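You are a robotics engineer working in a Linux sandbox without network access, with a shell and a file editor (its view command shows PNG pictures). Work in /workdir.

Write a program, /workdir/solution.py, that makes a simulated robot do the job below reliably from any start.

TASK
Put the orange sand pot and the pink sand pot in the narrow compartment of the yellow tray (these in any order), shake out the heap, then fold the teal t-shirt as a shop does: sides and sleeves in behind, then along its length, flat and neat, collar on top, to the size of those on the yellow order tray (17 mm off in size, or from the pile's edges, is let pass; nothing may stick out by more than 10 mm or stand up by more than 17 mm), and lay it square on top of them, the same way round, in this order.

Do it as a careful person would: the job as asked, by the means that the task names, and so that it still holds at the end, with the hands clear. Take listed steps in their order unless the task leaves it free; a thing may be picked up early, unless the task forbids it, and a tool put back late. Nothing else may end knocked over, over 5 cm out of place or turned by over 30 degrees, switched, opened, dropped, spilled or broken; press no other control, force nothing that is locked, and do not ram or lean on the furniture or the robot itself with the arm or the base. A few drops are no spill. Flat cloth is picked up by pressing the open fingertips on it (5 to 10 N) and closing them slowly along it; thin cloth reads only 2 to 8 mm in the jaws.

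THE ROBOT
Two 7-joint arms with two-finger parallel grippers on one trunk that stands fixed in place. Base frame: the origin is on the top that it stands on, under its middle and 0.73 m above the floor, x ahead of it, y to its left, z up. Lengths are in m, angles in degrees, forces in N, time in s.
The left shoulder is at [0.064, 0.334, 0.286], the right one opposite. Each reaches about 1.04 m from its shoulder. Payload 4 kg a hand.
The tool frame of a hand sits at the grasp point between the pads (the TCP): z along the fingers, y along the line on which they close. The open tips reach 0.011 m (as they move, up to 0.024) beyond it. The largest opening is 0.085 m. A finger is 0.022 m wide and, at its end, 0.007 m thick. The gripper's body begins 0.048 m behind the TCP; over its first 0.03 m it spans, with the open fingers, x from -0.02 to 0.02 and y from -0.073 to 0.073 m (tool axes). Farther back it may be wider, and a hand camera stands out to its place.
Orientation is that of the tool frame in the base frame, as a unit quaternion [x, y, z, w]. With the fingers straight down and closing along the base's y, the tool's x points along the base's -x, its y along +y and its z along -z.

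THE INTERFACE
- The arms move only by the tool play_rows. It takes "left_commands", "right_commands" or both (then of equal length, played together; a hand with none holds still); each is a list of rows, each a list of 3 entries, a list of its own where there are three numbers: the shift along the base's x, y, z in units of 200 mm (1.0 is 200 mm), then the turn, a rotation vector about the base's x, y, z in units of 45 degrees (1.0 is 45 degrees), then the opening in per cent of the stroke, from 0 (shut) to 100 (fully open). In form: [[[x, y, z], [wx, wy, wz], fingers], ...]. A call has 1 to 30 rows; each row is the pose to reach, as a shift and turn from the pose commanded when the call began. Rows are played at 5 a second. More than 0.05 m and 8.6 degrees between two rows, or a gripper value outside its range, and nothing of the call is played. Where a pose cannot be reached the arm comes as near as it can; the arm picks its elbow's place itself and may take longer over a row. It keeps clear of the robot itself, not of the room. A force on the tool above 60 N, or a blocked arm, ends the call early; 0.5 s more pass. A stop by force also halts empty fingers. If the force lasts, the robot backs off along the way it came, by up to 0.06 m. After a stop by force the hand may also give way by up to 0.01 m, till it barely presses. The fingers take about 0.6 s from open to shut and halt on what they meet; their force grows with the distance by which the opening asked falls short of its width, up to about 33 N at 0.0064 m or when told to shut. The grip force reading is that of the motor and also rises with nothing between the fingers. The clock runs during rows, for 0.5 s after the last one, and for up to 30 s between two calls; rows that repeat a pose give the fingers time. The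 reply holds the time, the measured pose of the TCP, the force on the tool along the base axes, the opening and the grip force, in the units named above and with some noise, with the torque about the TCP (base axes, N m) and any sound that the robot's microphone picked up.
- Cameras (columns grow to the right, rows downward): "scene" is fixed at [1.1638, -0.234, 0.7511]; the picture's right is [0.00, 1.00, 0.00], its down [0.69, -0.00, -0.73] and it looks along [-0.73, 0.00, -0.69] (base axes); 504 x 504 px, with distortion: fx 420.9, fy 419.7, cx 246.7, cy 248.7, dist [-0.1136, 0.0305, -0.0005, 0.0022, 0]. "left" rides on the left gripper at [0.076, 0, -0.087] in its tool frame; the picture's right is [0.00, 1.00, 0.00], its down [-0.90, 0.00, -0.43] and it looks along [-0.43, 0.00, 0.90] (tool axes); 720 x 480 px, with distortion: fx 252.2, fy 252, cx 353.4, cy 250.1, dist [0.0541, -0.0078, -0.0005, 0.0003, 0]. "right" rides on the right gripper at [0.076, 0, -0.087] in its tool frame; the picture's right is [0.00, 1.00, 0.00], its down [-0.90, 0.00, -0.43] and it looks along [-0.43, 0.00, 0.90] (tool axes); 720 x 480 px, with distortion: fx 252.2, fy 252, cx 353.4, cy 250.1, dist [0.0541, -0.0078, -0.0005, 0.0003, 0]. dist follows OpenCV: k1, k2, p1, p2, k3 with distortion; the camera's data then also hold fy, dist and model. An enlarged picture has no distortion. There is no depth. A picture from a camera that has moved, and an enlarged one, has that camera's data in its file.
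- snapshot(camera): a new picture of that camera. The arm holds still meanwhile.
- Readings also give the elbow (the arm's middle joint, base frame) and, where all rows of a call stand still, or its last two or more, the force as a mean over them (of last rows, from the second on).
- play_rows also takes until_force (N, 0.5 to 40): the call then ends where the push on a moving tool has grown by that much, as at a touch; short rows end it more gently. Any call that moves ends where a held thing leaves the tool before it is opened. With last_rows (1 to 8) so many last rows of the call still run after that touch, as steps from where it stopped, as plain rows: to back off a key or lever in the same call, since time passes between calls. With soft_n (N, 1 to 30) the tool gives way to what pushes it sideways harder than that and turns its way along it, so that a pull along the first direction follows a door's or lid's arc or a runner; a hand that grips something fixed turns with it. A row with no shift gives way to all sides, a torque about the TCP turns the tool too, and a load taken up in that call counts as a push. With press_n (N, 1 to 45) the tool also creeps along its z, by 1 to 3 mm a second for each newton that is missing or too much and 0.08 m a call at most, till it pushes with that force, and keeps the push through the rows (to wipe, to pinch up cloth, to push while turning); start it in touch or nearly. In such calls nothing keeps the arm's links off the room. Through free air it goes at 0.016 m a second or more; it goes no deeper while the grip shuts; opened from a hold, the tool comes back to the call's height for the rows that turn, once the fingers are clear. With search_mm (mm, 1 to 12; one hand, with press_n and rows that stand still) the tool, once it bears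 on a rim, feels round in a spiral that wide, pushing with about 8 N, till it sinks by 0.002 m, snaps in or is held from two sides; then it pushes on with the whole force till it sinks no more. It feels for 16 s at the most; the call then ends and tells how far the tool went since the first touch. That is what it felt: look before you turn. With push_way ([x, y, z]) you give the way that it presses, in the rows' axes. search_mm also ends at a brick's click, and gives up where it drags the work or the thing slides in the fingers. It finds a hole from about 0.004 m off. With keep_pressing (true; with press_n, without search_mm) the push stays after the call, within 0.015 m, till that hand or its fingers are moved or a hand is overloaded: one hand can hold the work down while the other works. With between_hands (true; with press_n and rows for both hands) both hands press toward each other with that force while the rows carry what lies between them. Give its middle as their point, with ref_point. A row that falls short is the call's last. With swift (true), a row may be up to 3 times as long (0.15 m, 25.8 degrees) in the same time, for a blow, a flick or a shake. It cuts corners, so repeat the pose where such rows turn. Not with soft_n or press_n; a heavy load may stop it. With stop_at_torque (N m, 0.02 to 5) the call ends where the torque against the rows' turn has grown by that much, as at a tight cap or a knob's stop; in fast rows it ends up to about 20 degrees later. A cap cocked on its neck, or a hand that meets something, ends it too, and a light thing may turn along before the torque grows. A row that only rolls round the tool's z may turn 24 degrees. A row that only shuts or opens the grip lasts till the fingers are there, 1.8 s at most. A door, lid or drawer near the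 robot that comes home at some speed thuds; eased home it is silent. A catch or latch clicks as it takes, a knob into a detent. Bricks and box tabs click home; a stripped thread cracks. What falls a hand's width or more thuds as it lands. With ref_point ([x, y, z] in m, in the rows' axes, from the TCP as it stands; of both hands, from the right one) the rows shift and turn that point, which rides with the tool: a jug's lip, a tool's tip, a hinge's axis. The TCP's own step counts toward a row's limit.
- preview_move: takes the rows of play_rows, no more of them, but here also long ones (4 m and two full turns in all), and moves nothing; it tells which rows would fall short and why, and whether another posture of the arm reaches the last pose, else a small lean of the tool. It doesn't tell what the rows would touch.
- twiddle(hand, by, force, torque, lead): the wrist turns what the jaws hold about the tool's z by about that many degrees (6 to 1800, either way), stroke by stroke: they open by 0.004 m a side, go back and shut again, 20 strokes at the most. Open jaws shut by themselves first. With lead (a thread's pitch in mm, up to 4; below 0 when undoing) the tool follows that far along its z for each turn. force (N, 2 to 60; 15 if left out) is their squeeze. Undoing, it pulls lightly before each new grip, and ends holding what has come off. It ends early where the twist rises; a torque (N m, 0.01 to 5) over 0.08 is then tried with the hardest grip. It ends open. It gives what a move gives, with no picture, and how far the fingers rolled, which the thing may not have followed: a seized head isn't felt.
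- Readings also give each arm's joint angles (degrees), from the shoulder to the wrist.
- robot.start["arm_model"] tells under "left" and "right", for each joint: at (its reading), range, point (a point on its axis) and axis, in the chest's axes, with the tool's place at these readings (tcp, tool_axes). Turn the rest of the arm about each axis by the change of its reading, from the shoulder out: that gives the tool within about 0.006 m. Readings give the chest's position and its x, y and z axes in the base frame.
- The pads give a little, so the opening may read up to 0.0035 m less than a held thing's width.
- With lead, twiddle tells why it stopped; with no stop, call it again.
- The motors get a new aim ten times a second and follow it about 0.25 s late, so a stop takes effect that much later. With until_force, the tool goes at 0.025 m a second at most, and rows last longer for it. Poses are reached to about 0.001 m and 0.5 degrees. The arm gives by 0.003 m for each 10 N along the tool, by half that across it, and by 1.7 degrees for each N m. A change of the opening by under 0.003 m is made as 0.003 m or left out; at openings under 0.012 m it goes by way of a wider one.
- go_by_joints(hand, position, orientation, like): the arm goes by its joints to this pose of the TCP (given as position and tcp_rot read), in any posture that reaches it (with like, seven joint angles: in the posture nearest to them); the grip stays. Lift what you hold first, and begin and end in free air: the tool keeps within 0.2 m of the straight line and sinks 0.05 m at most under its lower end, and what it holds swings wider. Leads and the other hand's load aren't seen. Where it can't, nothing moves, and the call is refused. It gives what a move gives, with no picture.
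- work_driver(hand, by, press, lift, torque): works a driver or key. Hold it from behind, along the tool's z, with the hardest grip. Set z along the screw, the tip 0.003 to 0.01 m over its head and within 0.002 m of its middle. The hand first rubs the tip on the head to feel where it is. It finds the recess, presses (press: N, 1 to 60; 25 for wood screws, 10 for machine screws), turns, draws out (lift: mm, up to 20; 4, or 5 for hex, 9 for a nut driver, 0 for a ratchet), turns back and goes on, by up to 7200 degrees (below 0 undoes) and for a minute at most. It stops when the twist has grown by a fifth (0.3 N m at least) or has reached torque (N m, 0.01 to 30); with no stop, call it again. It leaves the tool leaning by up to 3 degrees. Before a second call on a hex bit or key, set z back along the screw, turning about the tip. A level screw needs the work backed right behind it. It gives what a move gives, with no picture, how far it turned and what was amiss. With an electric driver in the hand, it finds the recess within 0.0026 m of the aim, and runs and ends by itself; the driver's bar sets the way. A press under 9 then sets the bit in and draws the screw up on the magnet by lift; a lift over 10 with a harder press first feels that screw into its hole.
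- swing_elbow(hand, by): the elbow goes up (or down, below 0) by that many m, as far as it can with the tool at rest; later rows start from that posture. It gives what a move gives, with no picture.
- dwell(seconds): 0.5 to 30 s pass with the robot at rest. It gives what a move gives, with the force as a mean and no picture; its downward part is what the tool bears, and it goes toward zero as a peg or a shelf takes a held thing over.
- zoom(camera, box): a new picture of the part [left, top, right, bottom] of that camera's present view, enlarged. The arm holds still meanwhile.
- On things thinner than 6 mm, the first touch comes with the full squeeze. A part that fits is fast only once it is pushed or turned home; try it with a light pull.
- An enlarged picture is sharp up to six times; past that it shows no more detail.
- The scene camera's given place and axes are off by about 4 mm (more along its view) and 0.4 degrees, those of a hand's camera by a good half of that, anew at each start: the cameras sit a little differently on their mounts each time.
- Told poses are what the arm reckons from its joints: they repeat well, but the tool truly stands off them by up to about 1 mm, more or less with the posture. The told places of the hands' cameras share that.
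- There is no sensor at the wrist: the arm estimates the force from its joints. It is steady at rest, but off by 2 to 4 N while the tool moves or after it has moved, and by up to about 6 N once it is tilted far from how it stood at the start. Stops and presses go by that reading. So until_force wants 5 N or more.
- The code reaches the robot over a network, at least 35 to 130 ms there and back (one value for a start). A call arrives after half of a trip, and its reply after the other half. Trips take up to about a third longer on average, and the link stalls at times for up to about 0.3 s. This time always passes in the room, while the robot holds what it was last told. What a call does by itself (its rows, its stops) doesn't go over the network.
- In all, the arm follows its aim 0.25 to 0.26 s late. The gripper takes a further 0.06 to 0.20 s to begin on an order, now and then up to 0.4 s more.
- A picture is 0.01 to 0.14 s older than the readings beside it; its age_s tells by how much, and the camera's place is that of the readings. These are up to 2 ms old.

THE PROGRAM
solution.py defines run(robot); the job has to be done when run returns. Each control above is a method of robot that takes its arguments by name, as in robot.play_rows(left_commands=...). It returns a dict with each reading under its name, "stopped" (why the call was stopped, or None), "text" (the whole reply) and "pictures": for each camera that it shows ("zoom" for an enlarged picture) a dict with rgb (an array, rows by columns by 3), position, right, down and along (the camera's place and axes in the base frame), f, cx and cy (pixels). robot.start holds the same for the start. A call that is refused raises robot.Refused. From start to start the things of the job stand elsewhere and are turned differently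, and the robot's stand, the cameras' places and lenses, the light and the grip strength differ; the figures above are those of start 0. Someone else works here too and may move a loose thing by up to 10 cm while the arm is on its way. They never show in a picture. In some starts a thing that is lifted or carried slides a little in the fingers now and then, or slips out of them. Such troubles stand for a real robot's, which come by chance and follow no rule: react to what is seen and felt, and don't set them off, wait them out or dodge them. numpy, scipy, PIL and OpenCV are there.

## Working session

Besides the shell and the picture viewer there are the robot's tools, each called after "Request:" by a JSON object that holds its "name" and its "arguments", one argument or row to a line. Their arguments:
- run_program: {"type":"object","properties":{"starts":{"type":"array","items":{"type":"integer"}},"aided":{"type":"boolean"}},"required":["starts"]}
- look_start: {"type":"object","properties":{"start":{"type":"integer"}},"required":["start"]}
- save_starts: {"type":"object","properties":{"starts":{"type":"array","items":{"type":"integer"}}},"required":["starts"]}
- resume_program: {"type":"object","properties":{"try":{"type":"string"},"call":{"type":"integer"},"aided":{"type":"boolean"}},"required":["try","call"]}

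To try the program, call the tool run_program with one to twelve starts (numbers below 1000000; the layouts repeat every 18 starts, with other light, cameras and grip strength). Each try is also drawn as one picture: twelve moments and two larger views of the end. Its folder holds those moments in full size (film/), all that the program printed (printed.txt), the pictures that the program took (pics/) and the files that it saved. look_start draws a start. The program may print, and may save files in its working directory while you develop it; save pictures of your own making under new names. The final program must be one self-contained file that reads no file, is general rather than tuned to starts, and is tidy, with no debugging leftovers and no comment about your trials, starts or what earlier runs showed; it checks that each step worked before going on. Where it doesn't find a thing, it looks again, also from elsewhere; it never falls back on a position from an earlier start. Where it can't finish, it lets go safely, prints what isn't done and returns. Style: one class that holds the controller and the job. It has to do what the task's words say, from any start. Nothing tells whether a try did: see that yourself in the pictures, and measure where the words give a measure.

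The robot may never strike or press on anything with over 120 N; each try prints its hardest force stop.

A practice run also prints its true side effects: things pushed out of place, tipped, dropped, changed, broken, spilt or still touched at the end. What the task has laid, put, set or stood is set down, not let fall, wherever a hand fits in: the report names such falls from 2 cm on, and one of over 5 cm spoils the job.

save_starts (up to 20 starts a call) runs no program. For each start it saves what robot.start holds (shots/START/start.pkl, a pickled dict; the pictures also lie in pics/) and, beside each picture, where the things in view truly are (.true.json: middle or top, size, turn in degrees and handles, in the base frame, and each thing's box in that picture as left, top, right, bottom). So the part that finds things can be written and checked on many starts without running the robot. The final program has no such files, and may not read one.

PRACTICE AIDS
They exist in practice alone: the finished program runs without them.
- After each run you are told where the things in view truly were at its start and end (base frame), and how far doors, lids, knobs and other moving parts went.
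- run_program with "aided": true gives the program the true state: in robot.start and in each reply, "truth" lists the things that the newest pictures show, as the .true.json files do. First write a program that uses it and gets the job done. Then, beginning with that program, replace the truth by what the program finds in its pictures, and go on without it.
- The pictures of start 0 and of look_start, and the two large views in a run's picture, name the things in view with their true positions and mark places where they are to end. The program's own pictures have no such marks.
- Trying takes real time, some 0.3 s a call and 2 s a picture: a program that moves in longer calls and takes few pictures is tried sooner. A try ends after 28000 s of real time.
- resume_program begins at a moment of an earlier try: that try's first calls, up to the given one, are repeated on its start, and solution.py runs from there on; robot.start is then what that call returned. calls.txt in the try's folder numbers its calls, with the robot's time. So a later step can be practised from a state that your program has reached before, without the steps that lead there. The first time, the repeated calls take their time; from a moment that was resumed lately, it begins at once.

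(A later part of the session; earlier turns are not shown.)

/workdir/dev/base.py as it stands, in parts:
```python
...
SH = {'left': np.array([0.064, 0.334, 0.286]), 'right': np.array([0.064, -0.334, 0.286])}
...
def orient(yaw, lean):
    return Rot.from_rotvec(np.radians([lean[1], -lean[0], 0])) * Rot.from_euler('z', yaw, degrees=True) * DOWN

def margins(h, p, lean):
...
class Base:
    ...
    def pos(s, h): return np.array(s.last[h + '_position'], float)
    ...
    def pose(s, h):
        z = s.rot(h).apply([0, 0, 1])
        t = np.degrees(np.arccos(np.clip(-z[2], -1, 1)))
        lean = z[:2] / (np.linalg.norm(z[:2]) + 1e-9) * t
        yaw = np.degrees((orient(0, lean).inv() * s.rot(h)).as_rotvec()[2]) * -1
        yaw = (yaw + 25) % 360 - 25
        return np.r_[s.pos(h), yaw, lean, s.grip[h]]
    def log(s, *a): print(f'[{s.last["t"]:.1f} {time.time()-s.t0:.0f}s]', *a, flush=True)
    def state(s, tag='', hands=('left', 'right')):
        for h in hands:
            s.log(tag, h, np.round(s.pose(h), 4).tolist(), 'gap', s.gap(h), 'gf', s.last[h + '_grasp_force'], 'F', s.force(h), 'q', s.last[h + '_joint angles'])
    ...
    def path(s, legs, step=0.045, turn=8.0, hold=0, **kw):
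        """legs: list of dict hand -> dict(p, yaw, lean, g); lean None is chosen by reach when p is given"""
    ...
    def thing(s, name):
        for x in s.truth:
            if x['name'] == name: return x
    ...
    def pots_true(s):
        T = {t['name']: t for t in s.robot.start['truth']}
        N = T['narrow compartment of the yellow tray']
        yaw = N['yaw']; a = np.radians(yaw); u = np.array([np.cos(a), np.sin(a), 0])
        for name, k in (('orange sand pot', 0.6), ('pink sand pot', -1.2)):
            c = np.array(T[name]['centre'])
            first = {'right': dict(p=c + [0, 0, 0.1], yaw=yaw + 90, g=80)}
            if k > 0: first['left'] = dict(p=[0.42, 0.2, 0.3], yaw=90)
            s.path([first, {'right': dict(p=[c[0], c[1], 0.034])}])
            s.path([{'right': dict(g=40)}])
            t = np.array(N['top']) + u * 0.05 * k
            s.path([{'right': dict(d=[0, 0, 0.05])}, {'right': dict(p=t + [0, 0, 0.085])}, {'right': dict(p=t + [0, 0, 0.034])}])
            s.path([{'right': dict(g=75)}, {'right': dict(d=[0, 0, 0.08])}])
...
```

View /workdir/tmp/a.png

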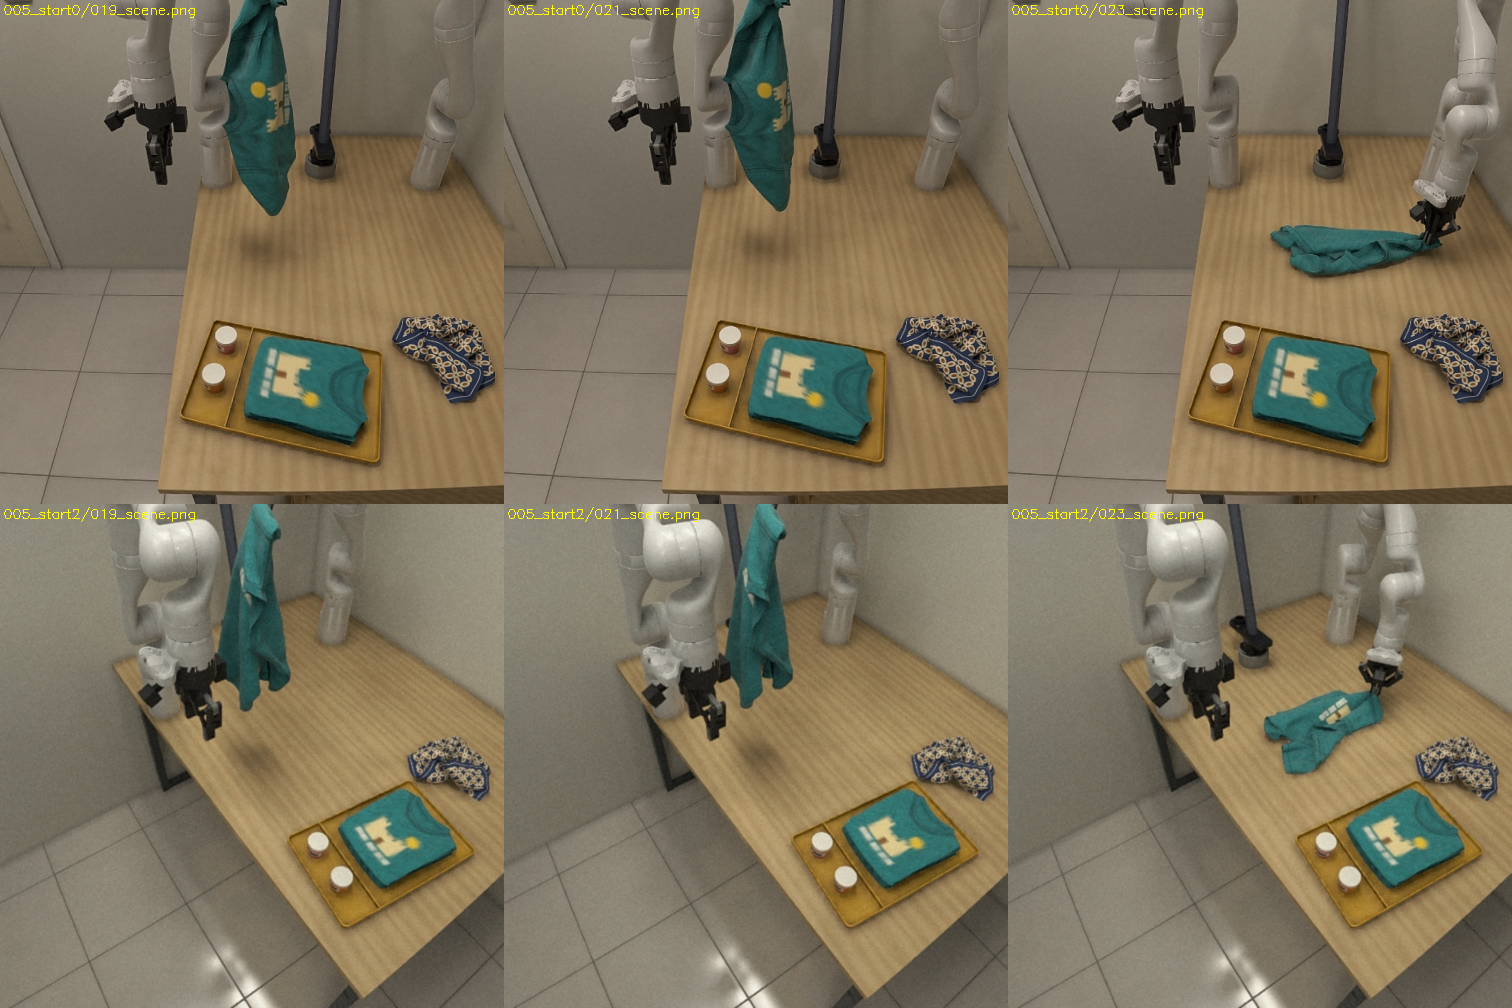

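```bash
cd /workdir/dev && python3 - <<'EOF'
import json
tab={}
for i in range(18):
    T={t['name']:t for t in json.load(open(f'../shots/{i}/pics/000_scene.true.json'))['things']}
    tab[tuple(T['orange sand pot']['centre'][:2])]=i
open('ids.py','w').write('IDS = '+repr(tab)+'\n')
print(len(tab))
EOF
cat > e4.py <<'EOF'
LIKE = {'left': [20, 10, 0, 95, 0, 75, 70], 'right': [0, 13, 0, 93, 0, 75, -80]}
OTHER = {'left': 'right', 'right': 'left'}
SIDE = {'left': 1, 'right': -1}
def unit(v): return v / np.linalg.norm(v)
def flat(p): return np.array([p[0], p[1], 0.0])
def yaw_for(v, near=135):
    y = np.degrees(np.arctan2(v[1], v[0])) - 90
    return (y - near + 90) % 180 + near - 90

class Job(Base):
    def home(s):
        for h in ('right', 'left'):
            s.last = s.robot.go_by_joints(hand=h, position=[0.45, SIDE[h] * 0.27, 0.32], orientation=orient(90, [0, 0]).as_quat().tolist(), like=LIKE[h])
        s.state('home')
    def pinch(s, spots):
        g, press = s.V['g'], s.V['press']
        s.path([{h: dict(p=[p[0], p[1], max(0.12, min(0.2, s.pos(h)[2]))], yaw=y, g=g) for h, (p, y) in spots.items()},
                {h: dict(p=[p[0], p[1], p[2] + 0.03]) for h, (p, y) in spots.items()}])
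        s.path([{h: {} for h in spots}], hold=2, press_n=press)
        s.state('pressed', spots)
        if s.V['n'] == 1:
            s.path([{h: dict(g=0) for h in spots}], press_n=press)
        else:
            s.path([{h: dict(g=g * (1 - k / 4), d=[0.0006 * (-1) ** k, 0, 0]) for h in spots} for k in range(1, 5)], hold=1, press_n=press)
        s.state('pinched', spots)
    def look(s, h, tag, at=(0.345, 0.0), also=None):
        leg = {h: dict(p=[at[0], at[1], 0.40], yaw=180, g=100)}
        leg.update(also or {})
        s.path([leg])
        t = s.shirt(tag, h)
        s.robot.zoom(camera=h, box=[143, 0, 563, 280])
        return t
    def park(s, h): return {h: dict(p=[0.38, SIDE[h] * 0.36, 0.25])}
    def trail(s, h):
        k = SIDE[h]
        s.path([dict(s.park(OTHER[h]), **{h: dict(p=[0.36, s.pos(h)[1] * 0.5 - k * 0.05, 0.3])}), {h: dict(p=[0.36, -k * 0.17, 0.5])}, {h: dict(p=[0.36, -k * 0.2, 0.42])}, {h: dict(p=[0.36, k * 0.26, 0.04])}])
        s.state('trailed', [h])
        t = s.look(OTHER[h], 'trailed', (0.345, -k * 0.08))
        C = np.array(t['own_corners'])
        i = np.argmin(C[:, 1] * k)
        v = unit(flat(np.array(t['centre']) - C[i]))
        return C[i] + v * 0.012, yaw_for(v)
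    def release(s, hands, g=45):
        s.path([{h: dict(g=g) for h in hands}, {h: dict(d=[0, 0, 0.09]) for h in hands}])
    def lay(s, sep, L, way, yaws=None, stretch=0):
        x0 = 0.37 - way * L / 2
        def both(x, z, sp=sep, **k): return {h: dict(p=[x, SIDE[h] * sp / 2, z], **k) for h in SH}
        top = both(x0 - way * 0.03, L + 0.06)
        if yaws:
            for h in SH: top[h]['yaw'] = yaws[h]
        s.path([{h: dict(d=[0, 0, 0.12]) for h in SH}, top], hold=1)
        s.state('hung'); s.shirt('hung')
        for k in range(stretch):
            s.path([both(x0 - way * 0.03, L + 0.06, sep + 0.012 * (k + 1))], hold=2)
            s.state('stretch %d' % k)
        s.snap('left')
        s.path([both(x0, L), both(x0 + way * (L - 0.04), 0.05), both(x0 + way * L, 0.03)])
        s.state('laid')
        s.release(SH)
    def frame(s, t):
        C = np.array(t['own_corners']); N = np.array(t['neck'])
        Hm = flat(C[:2].mean(0)); u = unit(flat(N) - Hm); w = np.array([-u[1], u[0], 0])
        return C, N, Hm, u, w
    def fold(s, items, across, back=0.0):
        """items: list of (point, target)"""
        a, b = items
        if abs(a[0][1] - b[0][1]) > abs(a[0][0] - b[0][0]):
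            order = sorted(items, key=lambda i: -i[0][1])
        else:
            order = sorted(items, key=lambda i: i[0][0] * np.sign(a[0][1] + b[0][1]))
        job = dict(zip(('left', 'right'), order))
        spots = {}
        for h, (p, q) in job.items():
            o = job[OTHER[h]][0]
            y = yaw_for(across)
            cam = lambda yy: orient(yy, [0, 0]).apply([1, 0, 0]) @ unit(flat(p - o))
            if cam(y) < -0.5: y = y + 180 if y < 135 else y - 180
            spots[h] = (p, y)
        s.pinch(spots)
        return job
    def over(s, job, hz=0.65):
        legs = []
        for f in np.linspace(0, 1, 7)[1:]:
            legs.append({h: dict(p=flat(p) + (flat(q) - flat(p)) * (1 - np.cos(np.pi * f)) / 2 + [0, 0, 0.028 + 0.006 * f + hz * np.linalg.norm(flat(q - p)) / 2 * np.sin(np.pi * f)]) for h, (p, q) in job.items()})
        s.path(legs)
        s.state('over')
        s.snap('left'); s.snap('right')
        s.release(job)

def run(robot):
    s = Job(robot)
    me = IDS[tuple(s.thing('orange sand pot')['centre'][:2])]
    s.V = V = dict(g=[30, 45][me % 2], press=7, n=[1, 1, 4][me % 3], along=me in (2, 3, 8, 9), final=me % 4)
    print(me, V)
    N = s.thing('narrow compartment of the yellow tray')
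    a = np.radians(N['yaw']); px = np.array([np.cos(a), np.sin(a), 0]); py = np.array([-px[1], px[0], 0])
    pile = flat(N['top']) + py * 0.178
    s.home()
    s.pots_true()
    s.look('right', 'heap', (0.33, -0.16))
    t = s.shirt('heap')
    C = np.array(t['own_corners']); c = np.array(t['centre'])
    k = 2 + np.argmax(C[2:, 0])
    v = unit(flat(c - C[k]))
    s.path([{'right': dict(p=[0.4, -0.42, 0.3])}])
    s.pinch({'left': (C[k] + v * 0.008, yaw_for(v))})
    spot = s.trail('left')
    s.pinch({'right': spot})
    s.release(['left'])
    spot = s.trail('right')
    s.pinch({'left': spot})
    sep = np.linalg.norm(flat(s.pos('left') - s.pos('right')))
    s.lay(sep, 0.28, 1, stretch=3 if me < 3 else 0)
    for attempt in range(2):
        t = s.look('left', 'spread', also=s.park('right'))
        C, Nk, Hm, u, w = s.frame(t)
        ccw = np.cross(C[2] - C[0], C[3] - C[1])[2] > 0
        s.log('face up', ccw, 'hem', np.linalg.norm(C[0] - C[1]), 'span', np.linalg.norm(C[2] - C[3]), 'len', np.linalg.norm(Nk - Hm))
        if attempt == 1: break
        c = np.array(t['centre'])
        items = [(C[i] + unit(flat(c - C[i])) * 0.014, i) for i in (0, 1)]
        job = dict(zip(('left', 'right'), sorted(items, key=lambda i: -i[0][1])))
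        s.pinch({h: (p, yaw_for(c - p)) for h, (p, i) in job.items()})
        way = 1 if job['left'][1] == 0 else -1
        s.lay(0.235, 0.34, way, stretch=3 if 3 <= me < 6 else 0)
    if t['lies_open'] < 0.8 or ccw:
        s.log('not flat'); return
    half = 0.090
    L = np.linalg.norm(flat(Nk) - Hm) + 0.012
    for k in (1, -1):
        items = []
        for i in range(4):
            d = (C[i] - Hm) @ w
            if d * k > 0:
                p = flat(C[i]) - k * w * 0.012 + u * (0.018 if i < 2 else -0.025)
                d = (p - Hm) @ w
                items.append((p, p - 2 * (d - k * half) * w + k * w * 0.006))
        job = s.fold(items, u if V['along'] else w)
        s.over(job)
        t = s.look('left', 'side', also=s.park('right'))
    top = 0.046 + 0.034
    def carry(job, line):
        """line: centre, direction of the first grip, height for each leg"""
        h0 = [h for h in job if job[h][1] == 0][0]
        sep = np.linalg.norm(flat(s.pos('left') - s.pos('right')))
        c0 = flat(s.pos('left') + s.pos('right')) / 2
        e0 = unit(flat(s.pos(h0)) - c0)
        y0 = {h: s.pose(h)[3] for h in SH}
        prev = (c0, 0.0, 0.03)
        for n, (c, e, z, snap) in enumerate(line):
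            ang = np.arctan2(np.cross(e0, e)[2], e0 @ e) if e is not None else prev[1]
            c = prev[0] if c is None else c
            m = max(1, int(abs(ang - prev[1]) / 0.3))
            legs = []
            for f in np.arange(1, m + 1) / m:
                aa = prev[1] + f * (ang - prev[1]); ee = Rot.from_euler('z', aa).apply(e0)
                cc = prev[0] + f * (c - prev[0]) + [0, 0, prev[2] + f * (z - prev[2])]
                legs.append({h: dict(p=cc + ee * sep / 2 * (1 if h == h0 else -1), yaw=np.clip(y0[h] + np.degrees(aa), 10, 330)) for h in SH})
            prev = (c, ang, z)
            s.pending = getattr(s, 'pending', []) + legs
            if snap:
                s.path(s.pending); s.pending = []
                s.state('carry %d' % n); s.shirt('carry %d' % n)
                if snap > 1: s.snap('left'); s.snap('right')
    if V['final'] in (0, 1):
        Lc = L - 0.035
        items = [(Hm + u * Lc + w * k * (half - 0.014), i) for i, k in enumerate((1, -1))]
        job = s.fold(items, u)
        flap = L - 0.225
        if V['final'] == 0:
            mid = Hm + u * flap
            carry(job, [(Hm + u * (Lc - 0.04), None, 0.11, 0), (mid, None, Lc - flap, 2), (mid - u * (Lc - flap - 0.06), None, 0.1, 0), (mid - u * (Lc - flap), None, 0.04, 1)])
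        else:
            f0 = pile - py * 0.1145
            carry(job, [(Hm + u * (Lc - 0.04), None, 0.11, 0), (Hm + u * 0.05, None, Lc + 0.05, 0), (np.array([0.42, 0, 0]), None, Lc + 0.11, 2), (f0 + py * flap, px, Lc + 0.11, 1),
                        (f0 + py * (flap - 0.01), px, Lc + top - 0.02, 0), (f0, px, Lc - flap + top - 0.01, 1), (f0 + py * (Lc - flap - 0.02), px, top + 0.03, 0), (f0 + py * (Lc - flap), px, top + 0.005, 1)])
    else:
        flap = L - 0.222
        items = [(Hm + u * 0.014 + w * k * (half - 0.018), Hm + u * (2 * flap - 0.02) + w * k * (half - 0.018)) for k in (1, -1)]
        job = s.fold(items, u)
        s.over(job)
        t = s.look('left', 'hem', also=s.park('right'))
        if V['final'] == 2:
            items = [(Hm + u * (flap + 0.016) + w * k * (half - 0.014), i) for i, k in enumerate((1, -1))]
            job = s.fold(items, u)
            f0 = pile - py * 0.1145
            carry(job, [(Hm + u * (flap + 0.05), None, 0.11, 0), (Hm + u * (flap + 0.18), None, 0.27, 0), (np.array([0.42, 0, 0]), None, 0.32, 2), (f0 + py * 0.25, px, 0.32, 1),
                        (f0 + py * 0.24, px, top + 0.19, 0), (f0 + py * 0.13, px, top + 0.1, 1), (f0 + py * 0.02, px, top + 0.005, 1)])
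        else:
            k = np.sign(u[0])
            items = [(Hm + u * d + w * k * (half - 0.016), i) for i, d in enumerate((L - 0.05, flap + 0.03))]
            job = s.fold(items, w)
            mid = Hm + u * (L + flap - 0.02) / 2
            carry(job, [(mid + w * k * (half - 0.05), None, 0.11, 0), (mid - w * k * half, None, 0.19, 2), (mid - w * k * (3 * half - 0.05), None, 0.08, 0), (mid - w * k * (3 * half - 0.016), None, 0.04, 1)])
    s.release(SH)
    c = flat(s.shirt('released')['centre'])
    s.path([{'left': dict(p=[0.38, 0.3, 0.3])}, {'right': dict(p=c + [-0.12 if c[0] > 0.55 else 0, 0, 0.3], yaw=180, g=100)}])
    s.shirt('end', 'right')
    s.robot.zoom(camera='right', box=[143, 0, 563, 280])
    p = s.snap('scene'); d = c + [0, 0, 0.04] - p['position']; z = d @ p['along']
    uu = p['cx'] + p['f'] * (d @ p['right']) / z; vv = p['cy'] + p['f'] * (d @ p['down']) / z; r = p['f'] * 0.19 / z
    s.robot.zoom(camera='scene', box=[int(max(0, uu - r)), int(max(0, vv - r)), int(min(504, uu + r)), int(min(504, vv + r))])
    s.log('done')
EOF
cat > mock.py <<'EOF'
import numpy as np, pickle, json, sys, copy
from scipy.spatial.transform import Rotation as Rot
import base
class Refused(Exception): pass
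class Mock:
    Refused = Refused
    def __init__(s, i):
        s.start = pickle.load(open(f'/workdir/shots/{i}/start.pkl', 'rb'))
        s.start['truth'] = json.load(open(f'/workdir/shots/{i}/pics/000_scene.true.json'))['things']
        s.st = {k: v for k, v in s.start.items()}; s.n = 0; s.hook = None
    def reply(s):
        s.n += 1
        if s.hook: s.hook(s)
        return dict(s.st, stopped=None)
    def go_by_joints(s, hand, position, orientation, like=None):
        s.st[hand + '_position'] = position; s.st[hand + '_tcp_rot'] = orientation; return s.reply()
    def play_rows(s, left_commands=None, right_commands=None, **kw):
        tr = {}
        if left_commands and right_commands: assert len(left_commands) == len(right_commands)
        for h, rows in (('left', left_commands), ('right', right_commands)):
            if not rows: continue
            assert 1 <= len(rows) <= 30
            json.dumps(rows)
            p0 = np.array(s.st[h + '_position']); r0 = Rot.from_quat(s.st[h + '_tcp_rot']); pp, rr = p0, r0
            m = 3 if kw.get('swift') else 1
            tr[h] = []
            for d, w, g in rows:
                p = p0 + 0.2 * np.array(d); r = Rot.from_rotvec(np.radians(45 * np.array(w))) * r0
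                assert np.linalg.norm(p - pp) <= 0.05 * m and np.degrees((r * rr.inv()).magnitude()) <= 8.6 * m and 0 <= g <= 100, (h, p - pp, np.degrees((r * rr.inv()).magnitude()))
                pp, rr = p, r; tr[h].append(p)
                z = r.apply([0, 0, 1]); lean = z[:2] / (np.linalg.norm(z[:2]) + 1e-9) * np.degrees(np.arccos(np.clip(-z[2], -1, 1)))
                dd, q6 = base.margins(h, p, lean)
                if not (0.245 < dd < 0.728 and q6 < 115): print('  !! reach', s.n, h, p.round(3), lean.round(0), round(dd, 3), round(q6))
            s.st[h + '_position'] = pp.tolist(); s.st[h + '_tcp_rot'] = rr.as_quat().tolist(); s.st[h + '_finger_gap'] = max(0.004, g * 0.00085)
            n = len(rows)
        for k in range(n):
            a, b = [tr[h][k] if h in tr else np.array(s.st[h + '_position']) for h in ('left', 'right')]
            if np.linalg.norm((a - b)[:2]) < 0.14: print('  !! hands', s.n, a.round(3), b.round(3))
        s.st['t'] += 0.2 * n + 0.6
        return s.reply()
    def snapshot(s, camera): return s.reply()
    def zoom(s, camera, box): return s.reply()
EOF
cat base.py ids.py e4.py > ../solution.py
cat > t4.py <<'EOF'
import sys; sys.path.insert(0,'..')
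import solution as S, mock, numpy as np
for i in range(4):
  for way in (1,-1):
    print('=====',i,way)
    m=mock.Mock(i)
    def shirt(s,tag='',cam=''):
        t=dict(s.thing('teal t-shirt'))
        if tag=='trailed':
            k=1 if cam=='right' else -1
            t.update(own_corners=[[.32,-.19*k,0],[.4,0,0],[.38,.25*k,0],[.4,-.14*k,0]],centre=[.37,0,0])
        if tag in('spread','side','hem','released'):
            t.update(own_corners=[[.37+way*.17,.13*way,0],[.37+way*.17,-.13*way,0],[.37-way*.1,-.22*way,0],[.37-way*.1,.22*way,0]],centre=[.37,0,0],neck=[.37-way*.17,0,0],lies_open=1)
        return t
    S.Job.shirt=shirt; S.Job.state=lambda *a:0
    S.run(m)
EOF
python3 t4.py 2>&1 | awk '/!!/{k=$2 $3 $4; if(k==p)next; p=k} {print}' | cut -c1-150
```

```text
18
===== 0 1
0 {'g': 30, 'press': 7, 'n': 1, 'along': False, 'final': 0}
[63.4 0s] face up False hem 0.26 span 0.44 len 0.3400000000000001
[80.0 0s] face up False hem 0.26 span 0.44 len 0.3400000000000001
[123.4 0s] done
===== 0 -1
0 {'g': 30, 'press': 7, 'n': 1, 'along': False, 'final': 0}
[63.4 0s] face up False hem 0.26 span 0.44 len 0.3400000000000001
[81.6 0s] face up False hem 0.26 span 0.44 len 0.3400000000000001
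[128.0 0s] done
===== 1 1
1 {'g': 45, 'press': 7, 'n': 1, 'along': False, 'final': 1}
[63.4 0s] face up False hem 0.26 span 0.44 len 0.3400000000000001
[80.0 0s] face up False hem 0.26 span 0.44 len 0.3400000000000001
[130.4 0s] done
===== 1 -1
1 {'g': 45, 'press': 7, 'n': 1, 'along': False, 'final': 1}
[63.4 0s] face up False hem 0.26 span 0.44 len 0.3400000000000001
[81.6 0s] face up False hem 0.26 span 0.44 len 0.3400000000000001
  !! hands 75 [ 0.774 -0.033  0.185] [ 0.656 -0.042  0.175]
  !! hands 75 [0.709 0.023 0.204] [ 0.656 -0.042  0.175]
  !! hands 75 [0.676 0.05  0.213] [ 0.656 -0.042  0.175]
  !! hands 75 [0.643 0.078 0.223] [ 0.656 -0.042  0.175]
[138.8 0s] done
===== 2 1
2 {'g': 30, 'press': 7, 'n': 4, 'along': True, 'final': 2}
[65.8 0s] face up False hem 0.26 span 0.44 len 0.3400000000000001
[83.2 0s] face up False hem 0.26 span 0.44 len 0.3400000000000001
[146.4 0s] done
===== 2 -1
2 {'g': 30, 'press': 7, 'n': 4, 'along': True, 'final': 2}
[65.8 0s] face up False hem 0.26 span 0.44 len 0.3400000000000001
[84.8 0s] face up False hem 0.26 span 0.44 len 0.3400000000000001
  !! hands 84 [ 0.79  -0.168  0.183] [ 0.667 -0.181  0.175]
[151.2 0s] done
===== 3 1
3 {'g': 45, 'press': 7, 'n': 1, 'along': True, 'final': 3}
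[59.6 0s] face up False hem 0.26 span 0.44 len 0.3400000000000001
[79.8 0s] face up False hem 0.26 span 0.44 len 0.3400000000000001
  !! hands 74 [0.257 0.061 0.235] [ 0.38  -0.001  0.209]
  !! hands 74 [0.252 0.064 0.226] [0.38  0.017 0.207]
  !! hands 74 [0.247 0.068 0.217] [0.38  0.036 0.204]
  !! hands 74 [0.243 0.071 0.209] [0.38  0.055 0.202]
  !! hands 82 [ 0.248 -0.214  0.142] [ 0.38  -0.254  0.13 ]
[135.2 0s] done
===== 3 -1
3 {'g': 45, 'press': 7, 'n': 1, 'along': True, 'final': 3}
[59.6 0s] face up False hem 0.26 span 0.44 len 0.3400000000000001
[81.4 0s] face up False hem 0.26 span 0.44 len 0.3400000000000001
  !! hands 74 [0.357 0.061 0.235] [ 0.481 -0.001  0.209]
  !! hands 74 [0.358 0.064 0.226] [0.486 0.017 0.207]
  !! hands 74 [0.359 0.068 0.217] [0.491 0.036 0.204]
[137.0 0s] done
```

```bash
cd /workdir/dev && python3 - <<'EOF'
s=open('e4.py').read()
s=s.replace("s.path([{'left': dict(p=[0.38, 0.3, 0.3])}, {'right'","s.path([{'left': dict(p=[0.38, 0.3, 0.3]), 'right': dict(p=[0.45, -0.3, 0.3])}, {'right'")
open('e4.py','w').write(s)
EOF
cat base.py ids.py e4.py > ../solution.py; python3 t4.py | grep -c done
```

```text
8
```

Request:
{"name": "run_program", "arguments": {
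  "starts": [0,1,2,3,4,5,6,7,8,9,10,11],
  "aided": true
}}

```text
start 0: the program ran to its end; ended at 103 s after 55 calls; force stops 0; side effects: none; picture: runs/006_start0/film.png
truly, at the start (base frame, m): orange sand pot middle [0.52, -0.274, 0.022], turned -11.0 degrees; narrow compartment of the yellow tray top [0.73, -0.289, 0.004], turned -13.0 degrees; pink sand pot middle [0.506, -0.153, 0.022], turned -1.0 degrees; teal t-shirt middle [0.235, -0.159, 0.032], its own corners (two of the hem, then the upper outer ends) [[0.239, -0.238, 0.001], [0.23, -0.166, 0.001], [0.333, -0.11, 0.001], [0.158, -0.214, 0.001]], the middle of its top edge [0.257, -0.075, 0.005], 20% lying open
truly, at the end (base frame, m): orange sand pot middle [0.759, -0.296, 0.026], turned -11.0 degrees; narrow compartment of the yellow tray top [0.73, -0.289, 0.004], turned -13.0 degrees; pink sand pot middle [0.673, -0.276, 0.026], turned -1.0 degrees; teal t-shirt middle [0.331, -0.171, 0.015], its own corners (two of the hem, then the upper outer ends) [[0.321, -0.175, 0.005], [0.411, -0.141, 0.001], [0.29, -0.036, 0.012], [0.49, -0.239, 0.001]], the middle of its top edge [0.287, -0.201, 0.045], 30% lying open
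2.5 F [-1.2 -1.  -0.9] q [5.6, -19.3, -21.1, 114.0, -6.8, 84.2, -1.1]
[75.5 856s] laid left [0.5101, 0.196, 0.0301, 204.9581, 0.0248, -0.1119, 0.0] gap 0.0 gf 24.0 F [-1.   0.4 -0.6] q [31.0, 44.1, 22.6, 102.2, -25.4, 38.7, -19.1]
[75.5 856s] laid right [0.5105, -0.1949, 0.0301, 203.7891, 0.0, 0.0, 0.0] gap 0.0022 gf 23.2 F [-2.2 -0.3 -1.1] q [6.5, 44.2, -15.4, 100.9, 17.8, 37.3, -8.3]
[80.2 891s] spread {'own_corners': [[0.322, -0.176, 0.005], [0.413, -0.142, 0.001], [0.28, -0.036, 0.012], [0.494, -0.242, 0.003]], 'neck': [0.294, -0.201, 0.047], 'lies_open': 0.3, 'top_z': 0.054}
[80.2 892s] face up False hem 0.09722653958667868 span 0.29717503259863537 len 0.09682587464102767
[85.1 900s] pressed left [0.3887, -0.1192, 0.2299, 123.5382, -0.0542, -0.101, 30.0] gap 0.0259 gf 0.0 F [-0.5  1.1  1.8] q [58.2, 36.9, 8.7, 68.5, -5.5, 74.9, 6.7]
[85.1 900s] pressed right [0.3424, -0.2021, 0.197, 125.7425, 0.1045, 0.204, 30.0] gap 0.0255 gf 0.0 F [ 0.4 -0.9  0.1] q [4.8, 9.8, -21.8, 119.3, 4.5, 51.5, -83.3]
[86.2 902s] pinched left [0.3888, -0.1189, 0.2278, 123.5382, 0.2561, -0.0074, 0.0] gap 0.0 gf 26.2 F [-1.3  0.5 -0.2] q [58.4, 36.8, 8.7, 69.0, -5.3, 74.3, 6.6]
[86.2 902s] pinched right [0.3425, -0.2024, 0.1962, 125.7425, 0.1045, 0.204, 0.0] gap 0.0 gf 26.8 F [ 0.4 -0.7 -0.2] q [4.8, 9.9, -21.8, 119.4, 4.5, 51.3, -83.4]
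[94.2 915s] hung left [0.3886, -0.1183, 0.316, 123.5382, 0.2561, -0.0074, 0.0] gap 0.0 gf 25.7 F [-1.3 -0.3 -0.4] q [29.3, 64.1, -106.4, 54.7, 76.6, 117.3, -34.5]
[94.2 915s] hung right [0.3422, -0.2027, 0.3155, 125.7425, 0.1045, 0.204, 0.0] gap 0.0 gf 27.0 F [-0.8 -0.3 -1.7] q [-48.9, 14.2, -86.7, 102.8, 14.4, 76.5, -95.3]
[94.2 917s] hung {'own_corners': [[0.322, -0.176, 0.005], [0.413, -0.142, 0.001], [0.28, -0.036, 0.012], [0.494, -0.242, 0.003]], 'neck': [0.294, -0.201, 0.047], 'lies_open': 0.3, 'top_z': 0.054}
[98.8 942s] laid left [0.2, 0.117, 0.0295, 123.6392, -1.0358, 1.4653, 0.0] gap 0.0 gf 25.6 F [ 0.7 -0.9 -0.7] q [16.6, 46.8, -57.6, 138.7, 72.7, 39.7, -76.8]
[98.8 942s] laid right [0.1996, -0.1174, 0.0306, 125.7425, -0.9927, -1.9374, 0.0] gap 0.0 gf 26.9 F [-0.3 -1.1 -2. ] q [31.9, 35.4, -33.4, 138.9, 57.0, 22.4, -170.2]
[102.8 971s] spread {'own_corners': [[0.321, -0.175, 0.005], [0.411, -0.141, 0.001], [0.29, -0.036, 0.012], [0.49, -0.239, 0.001]], 'neck': [0.287, -0.201, 0.045], 'lies_open': 0.3, 'top_z': 0.053}
[102.8 973s] face up False hem 0.09629122493768576 span 0.285184151032276 len 0.1005733563126935
[102.8 973s] not flat

start 1: the program ran to its end; ended at 115 s after 55 calls; force stops 0; side effects: none; picture: runs/006_start1/film.png
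truly, at the start (base frame, m): orange sand pot middle [0.499, -0.229, 0.022], turned -12.0 degrees; narrow compartment of the yellow tray top [0.701, -0.303, 0.004], turned -7.0 degrees; pink sand pot middle [0.51, -0.14, 0.022], turned -14.0 degrees; teal t-shirt middle [0.235, -0.159, 0.032], its own corners (two of the hem, then the upper outer ends) [[0.239, -0.238, 0.001], [0.23, -0.166, 0.001], [0.333, -0.11, 0.001], [0.158, -0.214, 0.001]], the middle of its top edge [0.257, -0.075, 0.005], 20% lying open; batik mat middle [0.692, 0.18, 0.024], its own corners [[0.651, 0.261, 0.001], [0.789, 0.179, 0.003], [0.74, 0.238, 0.024], [0.624, 0.122, 0.001]], 22% lying open; folded teal t-shirt middle [0.723, -0.126, 0.035], turned -6.0 degrees; folded teal t-shirt middle [0.721, -0.128, 0.014], turned -7.0 degrees; yellow order tray middle [0.717, -0.168, 0.008], turned -7.0 degrees
truly, at the end (base frame, m): orange sand pot middle [0.731, -0.306, 0.026], turned -12.0 degrees; narrow compartment of the yellow tray top [0.701, -0.303, 0.004], turned -7.0 degrees; pink sand pot middle [0.641, -0.296, 0.026], turned -14.0 degrees; teal t-shirt middle [0.385, -0.017, 0.007], its own corners (two of the hem, then the upper outer ends) [[0.238, -0.097, 0.004], [0.191, 0.13, 0.002], [0.496, 0.154, 0.011], [0.479, -0.193, 0.002]], the middle of its top edge [0.556, -0.033, 0.002], 78% lying open
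4.6, -6.6, 84.5, -4.4]
[84.5 979s] laid left [0.5107, 0.209, 0.0308, 174.4983, 0.1254, 0.2234, 0.0] gap 0.0036 gf 43.6 F [-1.8 -2.1  1.4] q [28.6, 43.5, 20.7, 102.7, -23.0, 38.0, 10.7]
[84.5 979s] laid right [0.5106, -0.2084, 0.0302, 198.1896, 0.1313, -0.0951, 0.0] gap 0.0032 gf 44.0 F [0.1 0.8 0.7] q [5.3, 43.9, -14.9, 101.7, 17.4, 36.7, -12.1]
[89.1 1017s] spread {'own_corners': [[0.254, -0.107, 0.002], [0.227, 0.163, 0.002], [0.503, 0.218, 0.004], [0.515, -0.214, 0.008]], 'neck': [0.406, 0.001, 0.006], 'lies_open': 0.68, 'top_z': 0.026}
[89.1 1018s] face up False hem 0.2713466417702641 span 0.43218514551057857 len 0.16779526215003812
[95.3 1053s] pressed left [0.2384, 0.1543, 0.0271, 51.0795, -1.9097, 2.1359, 45.0] gap 0.0384 gf 0.3 F [-0.4 -0.5  4.7] q [49.2, 30.9, 6.1, 140.2, -14.0, 12.2, 98.9]
[95.3 1053s] pressed right [0.2654, -0.0985, 0.0267, 126.1008, -0.3603, -0.2027, 45.0] gap 0.0384 gf 1.4 F [0.5 1.5 5.8] q [37.1, 34.1, -14.8, 131.3, 27.6, 17.8, -129.8]
[100.8 1164s] pinched left [0.239, 0.1533, 0.0279, 50.976, -1.603, 2.0303, 0.0] gap 0.0032 gf 43.6 F [ 1.  -3.5  6.5] q [49.5, 30.7, 6.3, 140.2, -13.8, 12.1, 98.6]
[100.8 1164s] pinched right [0.2649, -0.0985, 0.0282, 125.9987, -0.6165, -0.2003, 0.0] gap 0.002 gf 17.6 F [-0.2  0.4  7.4] q [36.4, 33.9, -15.4, 131.2, 27.0, 18.3, -129.2]
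[105.0 1233s] hung left [0.5679, 0.1184, 0.3979, 50.8232, 1.685, -0.3415, 0.0] gap 0.0032 gf 43.9 F [ 0.1 -1.1  0. ] q [31.0, 34.3, 21.1, 43.2, -11.9, 102.4, 112.9]
[105.0 1233s] hung right [0.5697, -0.1183, 0.3986, 126.2549, 2.3112, 1.0124, 0.0] gap 0.002 gf 17.5 F [ 0.5  0.1 -1.4] q [13.6, 35.1, -22.8, 42.9, 13.5, 101.2, -83.2]
[105.0 1235s] hung {'own_corners': [[0.529, -0.11, 0.336], [0.568, 0.121, 0.371], [0.569, 0.16, 0.071], [0.563, -0.165, 0.072]], 'neck': [0.586, -0.02, 0.008], 'lies_open': 0.19, 'top_z': 0.386}
[109.0 1290s] laid left [0.2008, 0.1174, 0.0294, 50.9267, -1.256, 1.3053, 0.0] gap 0.0032 gf 43.5 F [ 0.5 -1.1  0. ] q [61.7, 30.3, 7.8, 140.3, -20.8, 12.1, 94.7]
[109.0 1290s] laid right [0.2013, -0.1173, 0.0303, 125.9987, -1.0384, -1.7856, 0.0] gap 0.002 gf 17.6 F [ 1.2 -0.2  1.2] q [48.4, 31.0, -10.4, 139.5, 24.6, 13.3, -135.7]
[114.8 1314s] spread {'own_corners': [[0.238, -0.097, 0.004], [0.191, 0.13, 0.002], [0.496, 0.154, 0.011], [0.479, -0.193, 0.002]], 'neck': [0.556, -0.033, 0.002], 'lies_open': 0.78, 'top_z': 0.034}
[114.8 1315s] face up False hem 0.23182320850165108 span 0.3475327322713646 len 0.34507462960930646
[114.8 1315s] not flat

start 2: the program ran to its end; ended at 111 s after 55 calls; force stops 0; side effects: none; picture: runs/006_start2/film.png
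truly, at the start (base frame, m): orange sand pot middle [0.507, -0.277, 0.022], turned -36.0 degrees; narrow compartment of the yellow tray top [0.732, -0.273, 0.004], turned -7.0 degrees; pink sand pot middle [0.52, -0.151, 0.022], turned -4.0 degrees; teal t-shirt middle [0.253, -0.165, 0.032], its own corners (two of the hem, then the upper outer ends) [[0.249, -0.086, 0.001], [0.258, -0.158, 0.001], [0.155, -0.214, 0.001], [0.33, -0.11, 0.001]], the middle of its top edge [0.231, -0.249, 0.005], 20% lying open
truly, at the end (base frame, m): orange sand pot middle [0.762, -0.276, 0.026], turned -36.0 degrees; narrow compartment of the yellow tray top [0.732, -0.273, 0.004], turned -7.0 degrees; pink sand pot middle [0.673, -0.265, 0.026], turned -4.0 degrees; teal t-shirt middle [0.384, -0.121, 0.016], its own corners (two of the hem, then the upper outer ends) [[0.283, -0.14, 0.032], [0.506, -0.135, 0.006], [0.415, -0.213, 0.01], [0.202, -0.074, 0.001]], the middle of its top edge [0.352, -0.096, 0.002], 35% lying open
22.0, 112.9, -6.3, 83.7, -11.0]
[85.0 1055s] laid left [0.5103, 0.179, 0.0301, 150.5654, 0.3034, -0.1982, 0.0] gap 0.0019 gf 33.4 F [-0.3 -0.9  1.2] q [24.7, 43.2, 9.7, 100.9, -11.3, 36.5, 20.9]
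[85.0 1055s] laid right [0.5102, -0.1786, 0.0292, 199.2261, -0.1321, 0.0938, 0.0] gap 0.0019 gf 39.4 F [ 0.6 -0.6  0.2] q [8.8, 44.7, -14.8, 99.8, 16.9, 37.7, -13.7]
[89.2 1098s] spread {'own_corners': [[0.338, 0.14, 0.002], [0.312, -0.107, 0.001], [0.518, -0.18, 0.009], [0.444, 0.193, 0.001]], 'neck': [0.456, 0.049, 0.008], 'lies_open': 0.64, 'top_z': 0.035}
[89.2 1099s] face up True hem 0.24836666442983044 span 0.38035378268133474 len 0.1352081728298996
[93.7 1130s] pressed left [0.3454, 0.1276, 0.0278, 206.9603, -0.3612, 0.0313, 30.0] gap 0.0256 gf 0.2 F [ 0.  -1.3  7.7] q [44.1, 35.0, 12.4, 124.8, -19.5, 22.3, -42.6]
[93.7 1130s] pressed right [0.3188, -0.0945, 0.0278, 150.7052, 0.0818, -0.1398, 30.0] gap 0.0259 gf 0.1 F [-0.4  1.2  4.3] q [51.9, 35.0, 13.2, 125.1, -20.2, 22.0, -51.5]
[100.5 1247s] pinched left [0.345, 0.1276, 0.0278, 207.1831, -0.4455, -0.1077, 0.0] gap 0.0 gf 1.4 F [-0.6 -0.5  6.9] q [43.9, 34.9, 12.3, 124.9, -19.7, 22.3, -42.6]
[100.5 1247s] pinched right [0.319, -0.095, 0.0274, 150.5654, -0.1109, 0.0291, 0.0] gap 0.0032 gf 36.0 F [-1.7  0.8  7. ] q [51.4, 35.0, 12.9, 125.1, -20.4, 21.9, -51.2]
[103.3 1283s] hung left [0.1704, 0.1174, 0.3968, 207.1831, 0.1958, 0.1652, 0.0] gap 0.0 gf 1.0 F [ 0.9 -1.4 -0.7] q [68.8, -10.4, 4.9, 99.1, 1.0, 91.3, -91.2]
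[103.3 1283s] hung right [0.1702, -0.1176, 0.3971, 150.4546, 0.14, 0.0816, 0.0] gap 0.0032 gf 35.5 F [ 1.7 -0.4 -2.9] q [76.7, -10.9, 10.9, 99.4, 2.2, 91.2, -95.5]
[103.3 1285s] hung {'own_corners': [[0.135, -0.132, 0.097], [0.163, -0.123, 0.349], [0.174, -0.167, 0.188], [0.192, -0.062, 0.001]], 'neck': [0.213, -0.095, 0.134], 'lies_open': 0.15, 'top_z': 0.384}
[106.9 1327s] laid left [0.5405, 0.118, 0.0299, 207.0717, 0.0537, -0.2229, 0.0] gap 0.0 gf 2.2 F [-0.8 -2.2 -1.3] q [33.8, 48.3, 17.2, 89.9, -18.7, 44.6, -35.8]
[106.9 1327s] laid right [0.5398, -0.117, 0.0298, 150.4546, 0.14, 0.0816, 0.0] gap 0.0032 gf 36.1 F [0.1 1.1 1.5] q [36.0, 48.5, 20.4, 90.3, -21.6, 45.0, -36.1]
[110.9 1352s] spread {'own_corners': [[0.283, -0.14, 0.032], [0.506, -0.135, 0.006], [0.415, -0.213, 0.01], [0.202, -0.074, 0.001]], 'neck': [0.352, -0.096, 0.002], 'lies_open': 0.35, 'top_z': 0.053}
[110.9 1353s] face up False hem 0.22456624857711815 span 0.25450147347314117 len 0.05943483826847684
[110.9 1353s] not flat

start 3: the program ran to its end; ended at 100 s after 55 calls; force stops 0; side effects: none; picture: runs/006_start3/film.png
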